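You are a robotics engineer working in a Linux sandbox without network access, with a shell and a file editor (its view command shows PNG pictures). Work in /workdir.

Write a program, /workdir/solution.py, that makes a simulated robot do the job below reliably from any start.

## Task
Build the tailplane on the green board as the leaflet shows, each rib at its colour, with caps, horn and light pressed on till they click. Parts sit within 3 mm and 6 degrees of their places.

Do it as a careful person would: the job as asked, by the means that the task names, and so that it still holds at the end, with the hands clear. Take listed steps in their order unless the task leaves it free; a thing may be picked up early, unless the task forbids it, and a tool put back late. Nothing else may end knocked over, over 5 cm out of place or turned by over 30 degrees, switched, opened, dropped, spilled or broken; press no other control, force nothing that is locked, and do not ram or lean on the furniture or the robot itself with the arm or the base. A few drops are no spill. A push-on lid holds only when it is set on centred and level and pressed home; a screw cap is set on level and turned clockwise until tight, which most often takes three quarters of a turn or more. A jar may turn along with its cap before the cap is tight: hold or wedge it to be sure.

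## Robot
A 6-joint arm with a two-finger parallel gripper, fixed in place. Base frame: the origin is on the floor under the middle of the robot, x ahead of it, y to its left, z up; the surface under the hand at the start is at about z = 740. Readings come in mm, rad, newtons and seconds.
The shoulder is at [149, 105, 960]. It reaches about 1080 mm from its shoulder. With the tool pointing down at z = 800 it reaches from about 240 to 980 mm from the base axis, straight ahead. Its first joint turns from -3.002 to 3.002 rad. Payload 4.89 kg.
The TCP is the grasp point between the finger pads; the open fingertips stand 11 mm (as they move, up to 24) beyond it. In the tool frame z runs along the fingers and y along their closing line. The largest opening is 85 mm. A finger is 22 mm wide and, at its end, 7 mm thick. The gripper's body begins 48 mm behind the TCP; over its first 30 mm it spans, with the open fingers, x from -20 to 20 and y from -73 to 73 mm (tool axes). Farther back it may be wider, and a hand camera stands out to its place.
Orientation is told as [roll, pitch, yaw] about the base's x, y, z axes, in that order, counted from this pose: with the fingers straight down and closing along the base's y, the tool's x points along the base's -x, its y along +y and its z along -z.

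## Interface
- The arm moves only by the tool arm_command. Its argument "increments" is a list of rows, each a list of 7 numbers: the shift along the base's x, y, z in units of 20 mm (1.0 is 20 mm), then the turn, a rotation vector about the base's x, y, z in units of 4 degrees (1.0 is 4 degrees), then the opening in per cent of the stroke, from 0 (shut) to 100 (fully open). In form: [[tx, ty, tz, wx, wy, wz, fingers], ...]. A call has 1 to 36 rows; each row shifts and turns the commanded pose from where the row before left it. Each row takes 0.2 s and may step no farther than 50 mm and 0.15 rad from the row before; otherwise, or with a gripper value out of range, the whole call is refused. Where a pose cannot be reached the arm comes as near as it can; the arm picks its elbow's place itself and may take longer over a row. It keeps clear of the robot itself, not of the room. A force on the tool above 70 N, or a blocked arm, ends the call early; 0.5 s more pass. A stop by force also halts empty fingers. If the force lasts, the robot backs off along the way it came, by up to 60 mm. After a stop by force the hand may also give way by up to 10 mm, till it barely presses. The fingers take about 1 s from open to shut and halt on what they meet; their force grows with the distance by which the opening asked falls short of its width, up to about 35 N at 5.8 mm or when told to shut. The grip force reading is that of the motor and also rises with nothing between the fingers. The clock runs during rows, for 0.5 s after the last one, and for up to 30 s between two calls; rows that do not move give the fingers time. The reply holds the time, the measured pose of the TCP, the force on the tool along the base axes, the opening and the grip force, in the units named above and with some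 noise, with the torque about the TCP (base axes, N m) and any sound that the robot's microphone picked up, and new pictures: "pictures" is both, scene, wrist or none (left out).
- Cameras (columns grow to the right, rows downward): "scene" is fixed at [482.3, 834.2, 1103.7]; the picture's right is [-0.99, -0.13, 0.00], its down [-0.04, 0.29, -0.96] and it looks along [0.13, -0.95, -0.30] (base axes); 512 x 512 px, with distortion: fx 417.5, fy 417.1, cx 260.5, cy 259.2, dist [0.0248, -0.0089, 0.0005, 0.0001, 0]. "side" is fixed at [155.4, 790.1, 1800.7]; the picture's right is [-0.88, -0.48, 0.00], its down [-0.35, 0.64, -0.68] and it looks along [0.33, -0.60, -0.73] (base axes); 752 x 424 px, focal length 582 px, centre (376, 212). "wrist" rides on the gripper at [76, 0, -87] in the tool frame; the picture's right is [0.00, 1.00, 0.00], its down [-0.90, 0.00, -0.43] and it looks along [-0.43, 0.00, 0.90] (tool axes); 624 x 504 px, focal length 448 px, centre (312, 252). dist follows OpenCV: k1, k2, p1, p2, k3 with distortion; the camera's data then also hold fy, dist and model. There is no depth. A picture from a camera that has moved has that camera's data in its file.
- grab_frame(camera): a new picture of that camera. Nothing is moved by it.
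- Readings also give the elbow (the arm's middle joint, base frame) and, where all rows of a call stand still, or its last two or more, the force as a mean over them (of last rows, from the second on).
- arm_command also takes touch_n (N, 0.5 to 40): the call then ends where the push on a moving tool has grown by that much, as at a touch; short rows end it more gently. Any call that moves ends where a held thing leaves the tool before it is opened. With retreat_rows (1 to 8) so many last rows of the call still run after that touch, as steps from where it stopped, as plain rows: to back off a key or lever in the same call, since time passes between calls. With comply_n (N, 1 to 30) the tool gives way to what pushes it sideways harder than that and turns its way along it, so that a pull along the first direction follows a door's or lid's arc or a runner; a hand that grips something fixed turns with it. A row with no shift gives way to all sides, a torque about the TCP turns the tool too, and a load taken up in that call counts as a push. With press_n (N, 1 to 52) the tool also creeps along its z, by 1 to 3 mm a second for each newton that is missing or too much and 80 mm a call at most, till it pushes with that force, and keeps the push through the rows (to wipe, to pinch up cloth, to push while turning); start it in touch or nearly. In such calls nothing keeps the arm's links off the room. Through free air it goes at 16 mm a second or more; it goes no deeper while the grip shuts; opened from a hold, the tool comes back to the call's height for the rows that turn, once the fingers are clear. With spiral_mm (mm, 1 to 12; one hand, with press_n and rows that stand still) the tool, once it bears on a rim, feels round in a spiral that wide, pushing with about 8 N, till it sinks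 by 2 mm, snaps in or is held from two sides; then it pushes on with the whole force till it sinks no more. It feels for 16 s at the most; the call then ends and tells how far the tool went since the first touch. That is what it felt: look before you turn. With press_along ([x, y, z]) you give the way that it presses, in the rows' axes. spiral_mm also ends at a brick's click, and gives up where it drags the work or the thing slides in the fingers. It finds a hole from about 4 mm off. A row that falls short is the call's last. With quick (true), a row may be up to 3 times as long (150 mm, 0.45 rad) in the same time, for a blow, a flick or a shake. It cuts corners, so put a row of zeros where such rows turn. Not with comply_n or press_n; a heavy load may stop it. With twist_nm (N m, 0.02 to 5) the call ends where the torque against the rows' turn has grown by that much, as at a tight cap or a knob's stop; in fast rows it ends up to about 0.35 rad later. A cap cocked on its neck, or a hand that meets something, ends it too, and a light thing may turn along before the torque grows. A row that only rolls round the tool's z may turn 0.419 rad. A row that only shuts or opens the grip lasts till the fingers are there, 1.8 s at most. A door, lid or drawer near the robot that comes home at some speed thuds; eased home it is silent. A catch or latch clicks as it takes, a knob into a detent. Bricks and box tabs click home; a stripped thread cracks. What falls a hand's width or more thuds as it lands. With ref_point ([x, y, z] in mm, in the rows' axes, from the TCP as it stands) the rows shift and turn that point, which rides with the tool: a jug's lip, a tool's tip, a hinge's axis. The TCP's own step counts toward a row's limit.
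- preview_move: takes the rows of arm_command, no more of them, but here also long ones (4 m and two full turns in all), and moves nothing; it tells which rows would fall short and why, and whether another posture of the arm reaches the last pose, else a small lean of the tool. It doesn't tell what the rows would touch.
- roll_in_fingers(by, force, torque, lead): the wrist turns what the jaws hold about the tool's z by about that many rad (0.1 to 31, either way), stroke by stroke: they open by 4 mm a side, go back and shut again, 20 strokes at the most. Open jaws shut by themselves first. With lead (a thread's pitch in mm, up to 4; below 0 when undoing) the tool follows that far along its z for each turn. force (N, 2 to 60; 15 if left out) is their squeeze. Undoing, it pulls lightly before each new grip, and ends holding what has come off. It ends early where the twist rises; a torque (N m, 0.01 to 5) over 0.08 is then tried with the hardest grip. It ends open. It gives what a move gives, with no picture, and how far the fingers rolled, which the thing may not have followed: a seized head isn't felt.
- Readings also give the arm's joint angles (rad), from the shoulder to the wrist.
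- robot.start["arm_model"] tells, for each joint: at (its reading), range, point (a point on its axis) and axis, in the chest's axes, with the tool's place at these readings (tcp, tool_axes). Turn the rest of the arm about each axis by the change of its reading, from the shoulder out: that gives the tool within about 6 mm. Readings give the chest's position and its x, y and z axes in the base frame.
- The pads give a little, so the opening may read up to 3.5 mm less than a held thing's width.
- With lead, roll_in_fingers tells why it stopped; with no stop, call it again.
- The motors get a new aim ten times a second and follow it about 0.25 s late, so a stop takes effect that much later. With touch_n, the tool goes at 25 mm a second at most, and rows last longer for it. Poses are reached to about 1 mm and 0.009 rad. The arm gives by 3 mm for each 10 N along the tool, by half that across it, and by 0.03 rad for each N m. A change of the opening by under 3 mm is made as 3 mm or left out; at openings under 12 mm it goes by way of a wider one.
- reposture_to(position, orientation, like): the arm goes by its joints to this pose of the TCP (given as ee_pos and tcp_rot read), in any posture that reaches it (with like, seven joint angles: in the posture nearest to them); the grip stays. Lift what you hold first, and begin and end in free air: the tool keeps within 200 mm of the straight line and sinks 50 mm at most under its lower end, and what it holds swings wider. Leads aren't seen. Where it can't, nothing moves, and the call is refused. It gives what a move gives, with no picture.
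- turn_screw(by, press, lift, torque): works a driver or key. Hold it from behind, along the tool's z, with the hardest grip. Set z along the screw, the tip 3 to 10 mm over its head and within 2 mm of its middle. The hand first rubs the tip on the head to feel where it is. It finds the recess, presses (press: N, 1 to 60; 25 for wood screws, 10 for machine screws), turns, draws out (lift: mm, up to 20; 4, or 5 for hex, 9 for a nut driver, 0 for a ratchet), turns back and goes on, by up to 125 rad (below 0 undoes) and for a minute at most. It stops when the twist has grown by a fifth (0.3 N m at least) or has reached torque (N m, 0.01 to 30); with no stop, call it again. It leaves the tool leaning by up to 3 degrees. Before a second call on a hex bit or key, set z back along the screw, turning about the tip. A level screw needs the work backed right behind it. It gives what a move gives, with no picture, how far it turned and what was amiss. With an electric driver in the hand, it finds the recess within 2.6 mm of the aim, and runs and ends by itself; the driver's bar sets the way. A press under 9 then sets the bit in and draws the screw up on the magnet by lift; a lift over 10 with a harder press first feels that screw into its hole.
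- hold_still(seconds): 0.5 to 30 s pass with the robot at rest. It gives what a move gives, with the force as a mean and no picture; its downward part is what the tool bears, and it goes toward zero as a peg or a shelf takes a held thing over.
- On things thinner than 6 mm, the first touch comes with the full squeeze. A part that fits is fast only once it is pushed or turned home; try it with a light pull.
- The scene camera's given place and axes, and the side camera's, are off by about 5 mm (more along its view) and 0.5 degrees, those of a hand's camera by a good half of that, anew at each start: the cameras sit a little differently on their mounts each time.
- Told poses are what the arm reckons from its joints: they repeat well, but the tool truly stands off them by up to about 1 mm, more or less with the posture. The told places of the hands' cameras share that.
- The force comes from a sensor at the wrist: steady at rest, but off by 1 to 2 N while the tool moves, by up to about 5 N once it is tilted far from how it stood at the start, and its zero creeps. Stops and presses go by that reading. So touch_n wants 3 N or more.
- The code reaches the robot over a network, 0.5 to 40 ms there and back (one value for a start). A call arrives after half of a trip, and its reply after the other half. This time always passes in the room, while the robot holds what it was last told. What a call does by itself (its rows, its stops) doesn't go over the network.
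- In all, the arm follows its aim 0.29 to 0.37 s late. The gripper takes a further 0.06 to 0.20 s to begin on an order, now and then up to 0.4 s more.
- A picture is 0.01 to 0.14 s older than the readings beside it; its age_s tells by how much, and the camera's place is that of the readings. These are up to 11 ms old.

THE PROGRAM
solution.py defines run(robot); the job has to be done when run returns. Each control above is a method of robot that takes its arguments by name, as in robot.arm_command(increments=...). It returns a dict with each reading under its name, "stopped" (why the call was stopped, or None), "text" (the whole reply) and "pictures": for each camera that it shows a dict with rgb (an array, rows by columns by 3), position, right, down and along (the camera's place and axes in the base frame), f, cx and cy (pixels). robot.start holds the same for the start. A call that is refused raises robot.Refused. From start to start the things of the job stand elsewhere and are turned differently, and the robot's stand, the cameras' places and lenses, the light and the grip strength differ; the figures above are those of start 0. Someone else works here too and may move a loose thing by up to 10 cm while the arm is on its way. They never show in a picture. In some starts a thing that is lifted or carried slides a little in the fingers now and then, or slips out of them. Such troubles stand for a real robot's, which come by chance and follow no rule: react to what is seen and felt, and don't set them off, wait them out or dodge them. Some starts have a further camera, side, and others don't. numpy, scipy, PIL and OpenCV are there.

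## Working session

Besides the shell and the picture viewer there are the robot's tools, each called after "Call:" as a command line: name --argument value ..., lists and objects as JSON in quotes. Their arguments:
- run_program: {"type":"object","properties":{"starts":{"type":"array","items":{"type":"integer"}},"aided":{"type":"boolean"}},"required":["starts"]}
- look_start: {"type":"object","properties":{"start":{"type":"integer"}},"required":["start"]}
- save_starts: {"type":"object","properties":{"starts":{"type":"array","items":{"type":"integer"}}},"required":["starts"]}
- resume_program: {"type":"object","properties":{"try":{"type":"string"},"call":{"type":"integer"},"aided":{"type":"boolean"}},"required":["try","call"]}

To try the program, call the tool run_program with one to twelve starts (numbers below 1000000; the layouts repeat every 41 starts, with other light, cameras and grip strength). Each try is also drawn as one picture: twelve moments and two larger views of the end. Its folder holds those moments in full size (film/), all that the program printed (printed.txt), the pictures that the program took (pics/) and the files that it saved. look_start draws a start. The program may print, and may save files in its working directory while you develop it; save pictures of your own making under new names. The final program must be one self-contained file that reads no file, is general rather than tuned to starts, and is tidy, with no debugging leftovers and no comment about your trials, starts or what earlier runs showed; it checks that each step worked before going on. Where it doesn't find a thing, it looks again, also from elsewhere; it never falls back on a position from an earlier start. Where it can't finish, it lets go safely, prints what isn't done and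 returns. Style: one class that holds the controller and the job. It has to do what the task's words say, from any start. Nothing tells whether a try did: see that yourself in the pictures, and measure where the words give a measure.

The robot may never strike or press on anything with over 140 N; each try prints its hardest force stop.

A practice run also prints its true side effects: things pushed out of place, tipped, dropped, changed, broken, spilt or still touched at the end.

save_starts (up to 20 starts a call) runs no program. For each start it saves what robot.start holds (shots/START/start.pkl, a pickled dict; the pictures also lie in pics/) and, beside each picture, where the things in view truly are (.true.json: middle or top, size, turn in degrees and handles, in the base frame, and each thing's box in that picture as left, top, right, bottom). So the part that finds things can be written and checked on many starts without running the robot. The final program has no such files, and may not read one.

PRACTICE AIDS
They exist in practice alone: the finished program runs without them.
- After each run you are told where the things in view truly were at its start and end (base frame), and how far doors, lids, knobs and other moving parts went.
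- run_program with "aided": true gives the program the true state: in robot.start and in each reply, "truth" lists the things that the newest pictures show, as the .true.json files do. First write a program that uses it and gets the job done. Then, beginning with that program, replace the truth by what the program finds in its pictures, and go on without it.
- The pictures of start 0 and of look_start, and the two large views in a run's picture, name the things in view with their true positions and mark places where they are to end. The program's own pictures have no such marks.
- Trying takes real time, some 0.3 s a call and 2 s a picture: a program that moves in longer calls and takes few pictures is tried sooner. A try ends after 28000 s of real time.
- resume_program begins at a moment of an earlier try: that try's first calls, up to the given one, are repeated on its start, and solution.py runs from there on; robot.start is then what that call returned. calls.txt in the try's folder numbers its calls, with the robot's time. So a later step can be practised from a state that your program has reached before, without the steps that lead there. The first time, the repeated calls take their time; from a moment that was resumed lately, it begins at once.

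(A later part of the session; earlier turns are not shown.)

```bash
cd /workdir; ls; cat mk.sh; cat src/d_arm.py
```

```text
__pycache__
dev
mk.sh
pics
runs
shots
solution.py
src
start0
#!/bin/bash
# mk.sh [extra dev files]: assembles solution.py
cd /workdir && cat src/*.py "$@" > solution.py && python -m py_compile solution.py && python -m pyflakes solution.py 2>/dev/null | head
# ---------------------------------------------------------------- arm and hand

DOWN = np.diag([-1.0, 1.0, -1.0])
FULL_OPENING = 85.0
UPPER_ARM, FOREARM = 425.0, 392.0
LINK_RADII = 68.0, 76.0, 60.0, 60.0
LONGEST_REACH, SHORTEST_REACH, BODY_BULGE = 806.0, 190.0, 115.0
SWING_LIMIT, LAST_JOINT_LIMIT = -105.0, 171.0


def out_to(shoulder, spots):
    """The level vectors from the arm's axis to some spots."""
    return (spots - shoulder[:3, 3]) * (1, 1, 0)


class Posture:
    """Where the links lie for one tool pose or a stack of them.

    shoulder is a pose on the arm's upright axis that faces the way the robot does.  The robot's
    body stands behind it and limits the swing to the right, the more the steeper the upper arm is.
    """

    def __init__(self, tool, shoulder):
        self.origin, self.along = shoulder[:3, 3], tool[..., :3, 2]
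        self.wrist = tool[..., :3, 3] - 242.2 * self.along - self.origin
        x, y = np.moveaxis(self.wrist @ shoulder[:3, :2], -1, 0)
        swing = np.arctan2(y, x) - np.arcsin(np.minimum(134 / np.hypot(x, y), 1))
        self.outward = np.stack([np.cos(swing), np.sin(swing)], -1) @ shoulder[:3, :2].T
        self.side = np.cross(Z, self.outward)
        self.backward = unit(np.cross(self.side, self.along))
        self.forearm = self.wrist + 100 * self.backward - 134 * self.side
        self.roll = np.degrees(np.arctan2(
            np.sum(np.cross(self.backward, tool[..., :3, 0]) * self.along, -1),
            np.sum(self.backward * tool[..., :3, 0], -1)))
        ahead, above = np.sum(self.forearm * self.outward, -1), self.forearm[..., 2]
        stretch = np.hypot(ahead, above)
        bend = np.arccos(np.minimum((stretch ** 2 + UPPER_ARM ** 2 - FOREARM ** 2) / (2 * UPPER_ARM * stretch), 1))
        self.rise = np.arctan2(above, ahead) + bend
        self.reachable = ((stretch < LONGEST_REACH) & (np.abs(self.roll) < LAST_JOINT_LIMIT)
                          & (ahead > SHORTEST_REACH + BODY_BULGE * ramp(above, 80, -40))
                          & (np.degrees(swing) > SWING_LIMIT - np.maximum(58 - np.degrees(self.rise), 0)))

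    def links(self):
        """The middle lines of the forearm and of the wrist, as a chain of points."""
        elbow = UPPER_ARM * (np.cos(self.rise) * self.outward + np.sin(self.rise) * Z)
        return self.origin + np.array([elbow, self.forearm, self.forearm + 134 * self.side,
                                       self.wrist, self.wrist + 80 * self.along])


def sweep(start, goal, shoulder):
    """Poses from start to goal round the arm's axis, with the last joint turning the direct way."""
    def state(tool):
        offset = tool[:3, 3] - shoulder[:3, 3]
        along = turn(Z, -heading(offset)) @ tool[:3, 2]
        return np.r_[heading(offset), np.hypot(*offset[:2]), offset[2], along, Posture(tool, shoulder).roll]

    first = state(start)
    change = state(goal) - first
    change[0] = wrap(change[0])
    count = max(np.linalg.norm(goal[:3, 3] - start[:3, 3]) / 34, abs(change[6]) / 6 + abs(change[0]) / 6,
                np.linalg.norm(change[3:6]) / 0.1)
    path = []
    for share in np.linspace(0, 1, int(count) + 2)[1:-1]:
        now = first + share * change
        swing = turn(Z, now[0])
        tool = pose(shoulder[:3, 3] + swing @ (now[1], 0, now[2]))
        tool[:3, 2] = along = swing @ unit(now[3:6])
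        tool[:3, 0] = turn(along, now[6]) @ Posture(tool, shoulder).backward
        tool[:3, 1] = np.cross(along, tool[:3, 0])
        path.append(tool)
    return path + [goal]


def fingertip(opening):
    """How far the fingertips stand beyond the TCP."""
    return np.sqrt(57.15 ** 2 - (opening / 2 - 5.5) ** 2) - 32.9


def hand_boxes(opening):
    """Low and high corners of boxes round the half of the hand on the tool's +y side."""
    face, tip = opening / 2, fingertip(opening)
    return np.array([
        [(-11, face, tip - 37.5), (11, face + 7.1, tip)],
        [(-8, face + 7, tip - 37.5), (8, face + 13.8, tip - 5)],
        [(-19.5, face, tip - 58), (19.5, face + 28, tip - 36)],
        [(-22, 0, -100), (22, min(face + 44, 76), tip - 55)],
        [(-42, 0, -165), (42, 42, -86)],
        [(32, 0, -132), (88, 32, -81)],
        [(80, 0, -132), (100, 32, -95)],
        [(-58, 0, -119), (-32, 24, -71)]])


def hand_corners(opening):
    corners = np.array([c for box in hand_boxes(opening) for c in itertools.product(*box.T)])
    return np.vstack([corners, corners * (1, -1, 1)])


@functools.lru_cache(maxsize=None)
def hand_points(opening):
    """Points on those faces of the hand that can meet something from above."""
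    points = []
    for (low, high), spacing in zip(hand_boxes(opening), (4, 4, 6, 8, 9, 9, 9, 9)):
        grid = np.array(list(itertools.product(
            *[np.linspace(a, b, int(np.ceil((b - a) / spacing)) + 1) for a, b in zip(low, high)])))
        points.append(grid[(grid[:, 0] == low[0]) | (grid[:, 0] == high[0]) | (grid[:, 2] == high[2])])
    return np.vstack(points + [p * (1, -1, 1) for p in points]).astype(np.float32)


@functools.lru_cache(maxsize=None)
def finger_shape(opening):
    """The fingers as far as the wrist camera sees them."""
    shape = Shape()
    for low, high in hand_boxes(opening)[:4]:
        for side in (-1, 1):
            inner = side * max(low[1], opening / 2)
            shape.box((low[0], high[0]), (inner, side * high[1]), (low[2], high[2]), "black")
    return shape.done()


def hand_gap(tool, opening, points, most=10.0):
    """The least distance from the hand to the bench and to some points, up to most."""
    lowest = apply(tool, hand_corners(opening))[:, 2].min()
    points = points[points[:, 2] > lowest - most]
    local = apply(inv(tool), points[np.abs(points - tool[:3, 3]).max(1) < 190])
    local[:, 1] = np.abs(local[:, 1])
    gap = min(most, lowest - BENCH_Z + 1.5)
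    for low, high in hand_boxes(opening):
        beyond = np.maximum(low - local, local - high)
        beyond = beyond[beyond.max(1) < gap]
        if len(beyond):
            gap = min(gap, np.linalg.norm(np.maximum(beyond, 0), axis=1).min())
    return gap


def arm_gap(posture, points, most=10.0):
    """The least distance from the arm's links to the bench and to some points, up to most."""
    chain, gap = posture.links(), most
    for a, b, radius in zip(chain, chain[1:], LINK_RADII):
        lowest = min(a[2], b[2]) - radius
        near = points[points[:, 2] > lowest - most]
        share = np.clip((near - a) @ (b - a) / ((b - a) @ (b - a)), 0, 1)
        gaps = np.linalg.norm(near - a - share[:, None] * (b - a), axis=1) - radius
        gap = gaps.min(initial=min(gap, lowest - BENCH_Z))
    return gap - LINK_RADIUS
```

```bash
cd /workdir; sed -i 's/    return gap - LINK_RADIUS/    return gap/' src/d_arm.py; tail -c 60 src/d_arm.py | od -c | tail -5; grep -n "LINK_RADIUS\|arm_gap" src/*.py; cat src/g_plan.py
```

```text
0000000   p   s   .   m   i   n   (   i   n   i   t   i   a   l   =   m
0000020   i   n   (   g   a   p   ,       l   o   w   e   s   t       -
0000040       B   E   N   C   H   _   Z   )   )  \n                   r
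0000060   e   t   u   r   n       g   a   p  \n  \n  \n
0000074
src/d_arm.py:135:def arm_gap(posture, points, most=10.0):
src/g_plan.py:108:        return (posture.reachable and arm_gap(posture, self.points) >= 0
src/g_plan.py:237:        gap = min(hand_gap(tools[i], opening, points), arm_gap(Posture(tools[i], shoulder), points) + 4)
src/h_builder.py:100:        if not posture.reachable or arm_gap(posture, points) < 0 or hand_gap(tool, self.opening, points) < 8:
# ---------------------------------------------------------------- planning a grasp

GAPS = np.array([0.0, 1.0, 1.5, 2.0, 3.0, 4.0])
GAP_COSTS = np.array([100.0, 5.0, 3.5, 2.2, 0.7, 0.0])
PICK_MARGINS = {7.0: 0.0, 4.5: 0.4, 2.7: 0.8, 1.8: 3.0}
RELEASE_MARGINS = {4.2: 0.0, 1.6: 0.6}
REGRIP_COST = 9.0
EASY_REACH = 880.0
ROLL_GAP, ROLL_PRELOAD = 2.2, 2.0


class Relief:
    """The heights of the things round a spot, grown by each of GAPS."""

    def __init__(self, points, low, high):
        heights = height_map(points, low, high)
        self.low, self.size, self.top = np.float32(low), heights.shape, heights.max() + GAPS[-1]
        discs = [cv2.getStructuringElement(cv2.MORPH_ELLIPSE, (2 * int(gap / RELIEF_CELL) + 1,) * 2) for gap in GAPS]
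        self.grown = [np.float16(cv2.dilate(heights, disc).ravel() + 0.5 + 0.55 * gap)
                      for disc, gap in zip(discs, GAPS)]

    def under(self, points):
        """The heights under some points."""
        cells = np.moveaxis(np.int32((points[..., :2] - self.low[:2]) / RELIEF_CELL + 0.5), -1, 0)
        return self.grown[0][np.ravel_multi_index(cells, self.size, "clip")]

    def spare(self, tools, opening):
        """For each tool pose and each gap, how far the hand could sink and still keep that gap."""
        if len(tools) > 200:
            return in_batches(functools.partial(self.spare, opening=opening), 200, tools)
        tools, points = np.float32(tools), hand_points(opening)
        z = tools[:, 2, :3] @ points.T + tools[:, 2, 3:]
        near = z.min(0, initial=np.inf) < max(self.top, z.min(initial=np.inf) + 1)
        z, points = z[:, near], points[near]
        row, col = (np.clip(((tools[:, i, :3] @ points.T + (tools[:, i, 3:] - self.low[i])) / RELIEF_CELL + 0.5)
                            .astype(np.int32), 0, self.size[i] - 1) for i in (0, 1))
        cells = row * self.size[1] + col
        return np.stack([(z - grown[cells]).min(1, initial=np.inf) for grown in self.grown], 1)


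def posture_costs(tools, width, shoulder, drop=0.0):
    """The costs of a stack of tool poses as far as they don't depend on the things round about."""
    if len(tools) > 1 and tools.size > 16 * 5000:
        return in_batches(lambda some: posture_costs(some, width, shoulder, drop), (len(tools) + 1) // 2, tools)
    costs = np.full(tools.shape[:-2], np.inf)
    upright = tools[..., 2, 2] < -0.4
    tools = tools[upright]
    lowest = (tools[:, 2, :3] @ hand_corners(width).T).min(1) + tools[:, 2, 3] + drop
    lifted = tools.copy()
    lifted[:, 2, 3] += 70
    posture = Posture(tools, shoulder)
    possible = posture.reachable & Posture(lifted, shoulder).reachable & (lowest > BENCH_Z + 1.2)
    leaning = np.degrees(np.arccos(np.minimum(-tools[:, 2, 2], 1)))
    costs[upright] = np.where(possible, 0.08 * leaning + 0.001 * leaning ** 2 + 0.004 * np.abs(posture.roll)
                              + 4 * ramp(np.abs(posture.roll), 158, LAST_JOINT_LIMIT), np.inf)
    return costs


def stand_off(tools):
    """Where a straight descent ends; a hand that is tilted sideways goes on from there along its fingers."""
    return shifted(tools, -36 * np.abs(tools[..., 2, 1:2]) * tools[..., :3, 2])


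class Site:
    """A part's pose among the things round it, as a place for the hand to come down to.

    margins gives the cost of each gap between the open fingers and the part; drop is the greatest
    height from which the part may be let go, and excess how much more is borne if need be.
    """

    def __init__(self, shape, place, points, shoulder, margins, drop=0.0, excess=0.0):
        self.shoulder, self.margins, self.drops = shoulder, margins, np.arange(0, drop + excess + 0.1, 1.0)
        self.drop_costs = 0.5 * self.drops + 3.5 * np.maximum(self.drops - drop, 0)
        self.points, self.own = points, apply(place, shape.skin)
        window = self.own.min(0) - 200, self.own.max(0) + 200
        self.others = Relief(points, *window)
        self.everything = self.others if margins is RELEASE_MARGINS else Relief(np.vstack([points, self.own]), *window)

    def stances(self, tools, width):
        """For each tool pose, the least cost for want of room, and the opening and drop that give it."""
        table = np.full((len(tools), len(self.margins), len(self.drops)), np.inf)
        shut = self.others.spare(tools, width)
        some = shut[:, 0] + self.drops[-1] > 0
        openings = np.minimum(width + 2 * np.array(list(self.margins)), FULL_OPENING)
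        for i, (opening, cost) in enumerate(zip(openings, self.margins.values())):
            deep = tools[some] @ pose(Z * max(0, fingertip(width) - fingertip(opening)))
            spare = np.minimum(shut[some], self.everything.spare(stand_off(deep), opening))
            tilted = np.abs(deep[:, 2, 1]) > 0.02
            spare[tilted] = np.minimum(spare[tilted], self.others.spare(deep[tilted], opening))
            table[some, i] = (np.where(spare[..., None] + self.drops > 0, GAP_COSTS[:, None], np.inf).min(1)
                              + cost + self.drop_costs)
        table = table.reshape(len(tools), len(self.margins) * len(self.drops))
        margin, drop = np.divmod(table.argmin(1), len(self.drops))
        return table.min(1), openings[margin], self.drops[drop]

    def choose(self, tools, rough, width, limits):
        """For each row of tool poses, the cost, column and opening of the best one below the row's limit."""
        worth = rough < limits[:, None]
        costs, openings = np.full((2, *rough.shape), np.inf)
        if worth.any():
            costs[worth], openings[worth], _ = self.stances(tools[worth], width)
        best = np.arange(len(rough)), (costs + rough).argmin(1)
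        return (costs + rough)[best], best[1], openings[best]

    def admits(self, tool, opening=None):
        """Whether the arm has room and, if an opening is given, the open hand clears the part."""
        posture = Posture(tool, self.shoulder)
        return (posture.reachable and arm_gap(posture, self.points) >= 0
                and (opening is None or hand_gap(tool, opening, self.own) > 1))


@dataclass
class Plan:
    """A carry: hold is the tool's pose in the part's frame.  Without a goal, the part is only lifted out."""
    cost: float = np.inf
    grip: Grip = None
    hold: np.ndarray = None
    opening: float = FULL_OPENING
    goal: np.ndarray = None
    seating: bool = False
    wall: Wall = None


def harmless_drop(part, goal, seating):
    """From how high a part may be let go over a goal."""
    return part.drop if seating else np.clip(tipping_angle(part.shape, goal) // 6 - 2, 0, 5)


def plan_carry(part, start, goal, points, shoulder, seating):
    """The cheapest way to take a part from one pose to another in a single grasp."""
    drop = harmless_drop(part, goal, seating)
    source = Site(part.shape, start, points, shoulder, PICK_MARGINS)
    target = Site(part.shape, goal, points, shoulder, RELEASE_MARGINS, drop)
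    turns = np.array([pose(yaw=yaw) for yaw in part.turns])
    best = Plan(60.0)
    for grip in part.grips:
        holds, costs = part.holds(grip)
        places = goal @ turns @ holds[:, None]
        place_costs = posture_costs(places, grip.width, shoulder, drop) + 22 * seating * (1 + places[..., 2, 2])
        useful = costs + place_costs.min(1) < best.cost
        holds, costs, places, place_costs = (a[useful] for a in (holds, costs, places, place_costs))
        picks = start @ turns @ holds[:, None]
        pick_costs = posture_costs(picks, grip.width, shoulder)
        bounds = costs + pick_costs.min(1) + place_costs.min(1)
        order = np.argsort(bounds)
        for batch in np.array_split(order, len(order) * len(turns) // 240 + 1):
            if not len(batch) or bounds[batch[0]] > best.cost - 0.2:
                break
            left = best.cost - costs[batch]
            place, placed, _ = target.choose(places[batch], place_costs[batch], grip.width,
                                             left - pick_costs[batch].min(1))
            pick, picked, opening = source.choose(picks[batch], pick_costs[batch], grip.width, left - place)
            totals = costs[batch] + place + pick
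            for k in np.argsort(totals):
                if totals[k] >= best.cost:
                    break
                i, spin = batch[k], turns[picked[k]]
                if source.admits(picks[i, picked[k]], opening[k]) and target.admits(places[i, placed[k]]):
                    turned_goal = goal @ turns[placed[k]] @ inv(spin)
                    best = Plan(totals[k], grip, spin @ holds[i], opening[k], turned_goal, seating)
    return best if best.grip else Plan()


def pinches(own, rot, rng, count=90):
    """Random tool poses of one turn with some points between the pads, the widths held and the costs.

    A pinch is good where the two contacts face each other and lie well within the pads.
    """
    local = np.float32(own @ rot)
    tips = rng.choice(local, count) + np.float32(Z * rng.uniform(3, 10, (count, 1)))
    outside = np.maximum(np.abs(local[:, 0] - tips[:, :1]) - 11, local[:, 2] - tips[:, 2:])
    outward = np.float32([-local[:, 1], local[:, 1]])[:, None]
    outer, inner = (np.where(outside < limit, outward, -1e4) for limit in (1, -2.5))
    faces = inner.max(-1)
    weights = np.exp(np.maximum(inner - faces[..., None], -20) / 0.4)
    contacts = weights @ local / weights.sum(-1)[..., None]
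    widths = faces.sum(0)
    costs = (3 * (outer.max(-1) - faces).sum(0) + 0.03 * np.linalg.norm(contacts.mean(0) - local.mean(0), axis=1)
             + np.square(contacts[1] - contacts[0]) @ (70, 0, 30) / (widths + 3) ** 2
             + 3 * ramp(tips[:, 2] - contacts[..., 2].max(0), 6, 2.5))
    widths = np.clip(2 * np.round(widths / 2), 2, FULL_OPENING - 5)
    spots = np.c_[tips[:, 0], (faces[1] - faces[0]) / 2, tips[:, 2] - fingertip(widths)]
    return shifted(pose(rot=rot), spots @ rot.T), widths, costs + 100 * (faces.sum(0) > FULL_OPENING - 6)


def plan_pinch(part, points, shoulder, rng, count=260):
    """Any hold at all on a part that lies awkwardly, good enough to lift it out."""
    site = Site(part.shape, part.pose, points, shoulder, PICK_MARGINS)
    angles = rng.normal(0, (25, 25, 1500 / part.shape.length), (count, 3)) * rng.random((count, 3))
    angles[:, 2] += heading(part.pose[:, 0]) + rng.choice([0, 90, 180, 270], count, p=[0.42, 0.08] * 2)
    rots = Rotation.from_euler("xyz", angles, degrees=True).as_matrix() @ DOWN
    tools, widths, costs = map(np.concatenate, zip(*[pinches(site.own, rot, rng) for rot in rots]))
    openings = np.zeros(len(tools))
    for width in np.unique(widths):
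        some = np.flatnonzero((widths == width) & (costs < 14))
        room, openings[some], _ = site.stances(tools[some], width)
        costs[some] += room + 0.5 * posture_costs(tools[some], width, shoulder)
    costs[openings == 0] = np.inf
    for i in np.argsort(costs)[:50]:
        if costs[i] < 24 and site.admits(tools[i], openings[i]):
            return Plan(costs[i], Grip(1, (0, widths[i]), ()), inv(part.pose) @ tools[i], openings[i])
    return Plan()


def roll_start(part, place, wall, shoulder):
    """The pose of the open hand with one fingertip on the top of a part that lies flat against a wall."""
    along, height = apply(inv(wall.foot) @ place, X * part.grips[1].best)[0], part.shape.high[2]
    spot = along, height - FULL_OPENING / 2, fingertip(FULL_OPENING) + ROLL_GAP
    tools = np.array([wall.foot @ pose(spot, rot=turn(Z, yaw) @ DOWN) for yaw in (0, 180)])
    return tools[posture_costs(tools, FULL_OPENING, shoulder).argmin()]


def plan_to_wall(part, wall, side, points, shoulder):
    """The carry that lays a part flat before a wall, with its underside towards it."""
    middle, thickness = part.shape.middle, np.ptp(part.shape.corners[:, 1])
    goal = wall.foot @ pose((0, wall.gap, thickness / 2), rot=turn(X, -90) @ turn(Z, side)) @ pose(-middle * (1, 1, 0))
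    above, tool = points[points[:, 2] > wall.foot[2, 3] + 1], roll_start(part, goal, wall, shoulder)
    swept = [apply(shifted(goal, -by * wall.foot[:3, 1]), part.shape.skin) for by in np.arange(0, wall.gap - 2, 6)]
    swept += [apply(shifted(tool, by * wall.foot[:3, 1]), hand_points(FULL_OPENING))
              for by in (-25, -12, 0, wall.gap + 4)]
    if KDTree(above).query(np.vstack(swept), distance_upper_bound=2)[0].min() < 2:
        return Plan()
    plan = plan_carry(part, part.pose, goal, points, shoulder, False)
    plan.wall = wall
    return plan


def tipping_places(part, in_hand, opening, points, shoulder):
    """Poses of a held bar on its edge on a trestle, from which it tips on to its next side; the best first."""
    places = []
    for trestle, shift, yaw, tilt in itertools.product(part.trestles, (-22, 0, 22), (0, 180), (-58, 58)):
        place = pose(rot=turn(Z, yaw) @ turn(X, tilt)) @ pose(-part.shape.middle)
        places.append(trestle @ shifted(place, X * shift + Z * (1 - apply(place, part.shape.corners)[:, 2].min())))
    tools = np.array(places) @ inv(in_hand)
    costs = posture_costs(tools, opening, shoulder)
    for i in np.flatnonzero(np.isfinite(costs)):
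        gap = min(hand_gap(tools[i], opening, points), arm_gap(Posture(tools[i], shoulder), points) + 4)
        costs[i] += np.inf if gap < 3 else 0.01 * np.linalg.norm(out_to(shoulder, places[i][:3, 3])) - gap
    return [places[i] for i in np.argsort(costs) if costs[i] < np.inf]


def overreach(spots, shoulder):
    """How far some spots lie beyond the reach of a hand that points straight down."""
    return np.maximum(np.linalg.norm(out_to(shoulder, spots), axis=-1) - EASY_REACH, 0)


def freeing_shifts(part, site):
    """For each of many level directions, the free shift that best helps to grip a part, and its worth."""
    own = site.own[::len(site.own) // 200 + 1]
    beyond = overreach(own.mean(0), site.shoulder)
    ways = np.array([turn(Z, heading(part.pose[:, 0]) + angle) @ X for angle in range(0, 360, 10)])
    shifts = ways[:, None] * np.linspace(0.5, 20 + min(max(0.3 * part.shape.length, beyond), 90), 16)[:, None]
    places = own + shifts[:, :, None]
    sunk = np.sum(site.others.under(places) > places[..., 2] + 2.5, axis=-1)
    blocked = np.cumsum((sunk > sunk[:, :1] + 1) | (places[..., 1].mean(-1) < BENCH_Y[0] + 35), axis=1) > 0
    room = np.zeros(blocked.shape)
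    for grip in part.grips:
        holds, costs = part.holds(grip)
        costs = costs + posture_costs(part.pose @ holds, grip.width, site.shoulder)
        for i in np.argsort(costs)[:min(np.isfinite(costs).sum(), 400):25]:
            spare = site.others.spare(shifted(part.pose @ holds[i], shifts.reshape(-1, 3)), grip.width + 14)
            room = np.maximum(room, (spare > 0).mean(1).reshape(room.shape))
    worth = ~blocked * (2 * gaussian_filter(room, (0, 1.5)) + ramp(np.linalg.norm(shifts, axis=-1), 0, 16)
                        + (beyond - overreach(places.mean(2), site.shoulder)) / 25)
    return shifts[np.arange(len(ways)), worth.argmax(1)], worth.max(1)


def plan_shove(part, points, shoulder, rng, count=16000):
    """A pose of the shut hand beside a part, or else on it, and a stroke that moves the part to a better place."""
    site = Site(part.shape, part.pose, points, shoulder, PICK_MARGINS)
    shifts, worth = freeing_shifts(part, site)
    middle, odds = site.own.mean(0), np.exp(2 * worth)
    way, spots = rng.choice(len(shifts), count, p=odds / odds.sum()), rng.choice(site.own, count)
    run_up = unit(shifts[way]) * rng.uniform(0, 28, (count, 1))
    sideways = np.cross(unit(out_to(shoulder, middle)), Z)
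    hands = np.array([pose(rot=turn(sideways, tilt) @ turn(Z, yaw) @ DOWN) @ pose(-Z * fingertip(0))
                      for tilt in (0, 0, 0, 15, 30, 45, 50) for yaw in range(0, 360, 10)])
    hands[:, 2, 3] -= 6 + (hands[:, 2, :3] @ hand_corners(0.0).T).min(1) + hands[:, 2, 3]
    tools, strokes = shifted(rng.choice(hands, count), spots - run_up), run_up + shifts[way]
    free = np.min([site.others.spare(shifted(tools, share * strokes), 0.0)[:, 2] for share in np.linspace(0, 1, 6)], 0)
    tools = shifted(tools, Z * np.maximum(-free, 0)[:, None])
    landing = -site.everything.spare(tools, 0.0)[:, 2]
    off_centre = np.abs(np.cross(spots - middle, unit(run_up))[:, 2]) / part.shape.length
    on_top, beside = rng.uniform(1.5, 5) + 9 * (landing < 3), ramp(-free, 1, 2.5) + 9 * (free < -2.5)
    costs = (0.1 * posture_costs(tools, 0.0, shoulder) - (worth + rng.normal(0, 0.5, len(worth)))[way]
             + 2 * off_centre + 0.04 * spots[:, 2] + rng.normal(0, 0.1, count)
             + np.where(landing > 0.1, on_top, beside))
    for i in np.argsort(costs)[:min(np.isfinite(costs).sum(), 600)]:
        if all(site.admits(shifted(tools[i], share * strokes[i] - 8 * Z)) for share in (0, 0.5, 1)):
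            return tools[i], strokes[i]
    return None


def plan_chain(part, stages, points, shoulder):
    """The first carry of the cheapest chain that takes a part to its seat by way of some stages.

    Carries are worked out in full only once their rough cost puts them on the best chain.
    """
    places = [part.pose, *stages, part.target]
    last = len(places) - 1
    turns = np.array([pose(yaw=yaw) for yaw in part.turns])
    drops = [0, *(harmless_drop(part, stage, False) for stage in stages), part.drop]
    costs = np.full((last + 1, last + 1), np.inf)
    for grip in part.grips:
        holds, own = part.holds(grip)
        hands = turns @ holds[:, None]
        picks, puts = (np.array([posture_costs(place @ hands, grip.width, shoulder, drop * putting).min(1)
                                 for place, drop in zip(places, drops)]) for putting in (0, 1))
        costs = np.minimum(costs, [(own + pick + puts).min(1) for pick in picks])
    spots = np.array([apply(place, part.shape.middle) for place in places])
    shaky = [0, *(100 / tipping_angle(part.shape, stage) for stage in stages), 0]
    tolls = REGRIP_COST + 0.01 * np.linalg.norm(spots - spots[:, None], axis=-1) + shaky
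    costs, plans = costs + tolls + 4, {}
    while True:
        before = dijkstra(costs, indices=0, return_predecessors=True)[1]
        if before[last] < 0:
            return Plan()
        chain = [last]
        while chain[0] > 0:
            chain.insert(0, before[chain[0]])
        unknown = [pair for pair in zip(chain, chain[1:]) if pair not in plans]
        if not unknown:
            return plans[0, chain[1]]
        i, j = unknown[0]
        plans[i, j] = plan_carry(part, places[i], places[j], points, shoulder, j == last)
        costs[i, j] = plans[i, j].cost + tolls[i, j]
```

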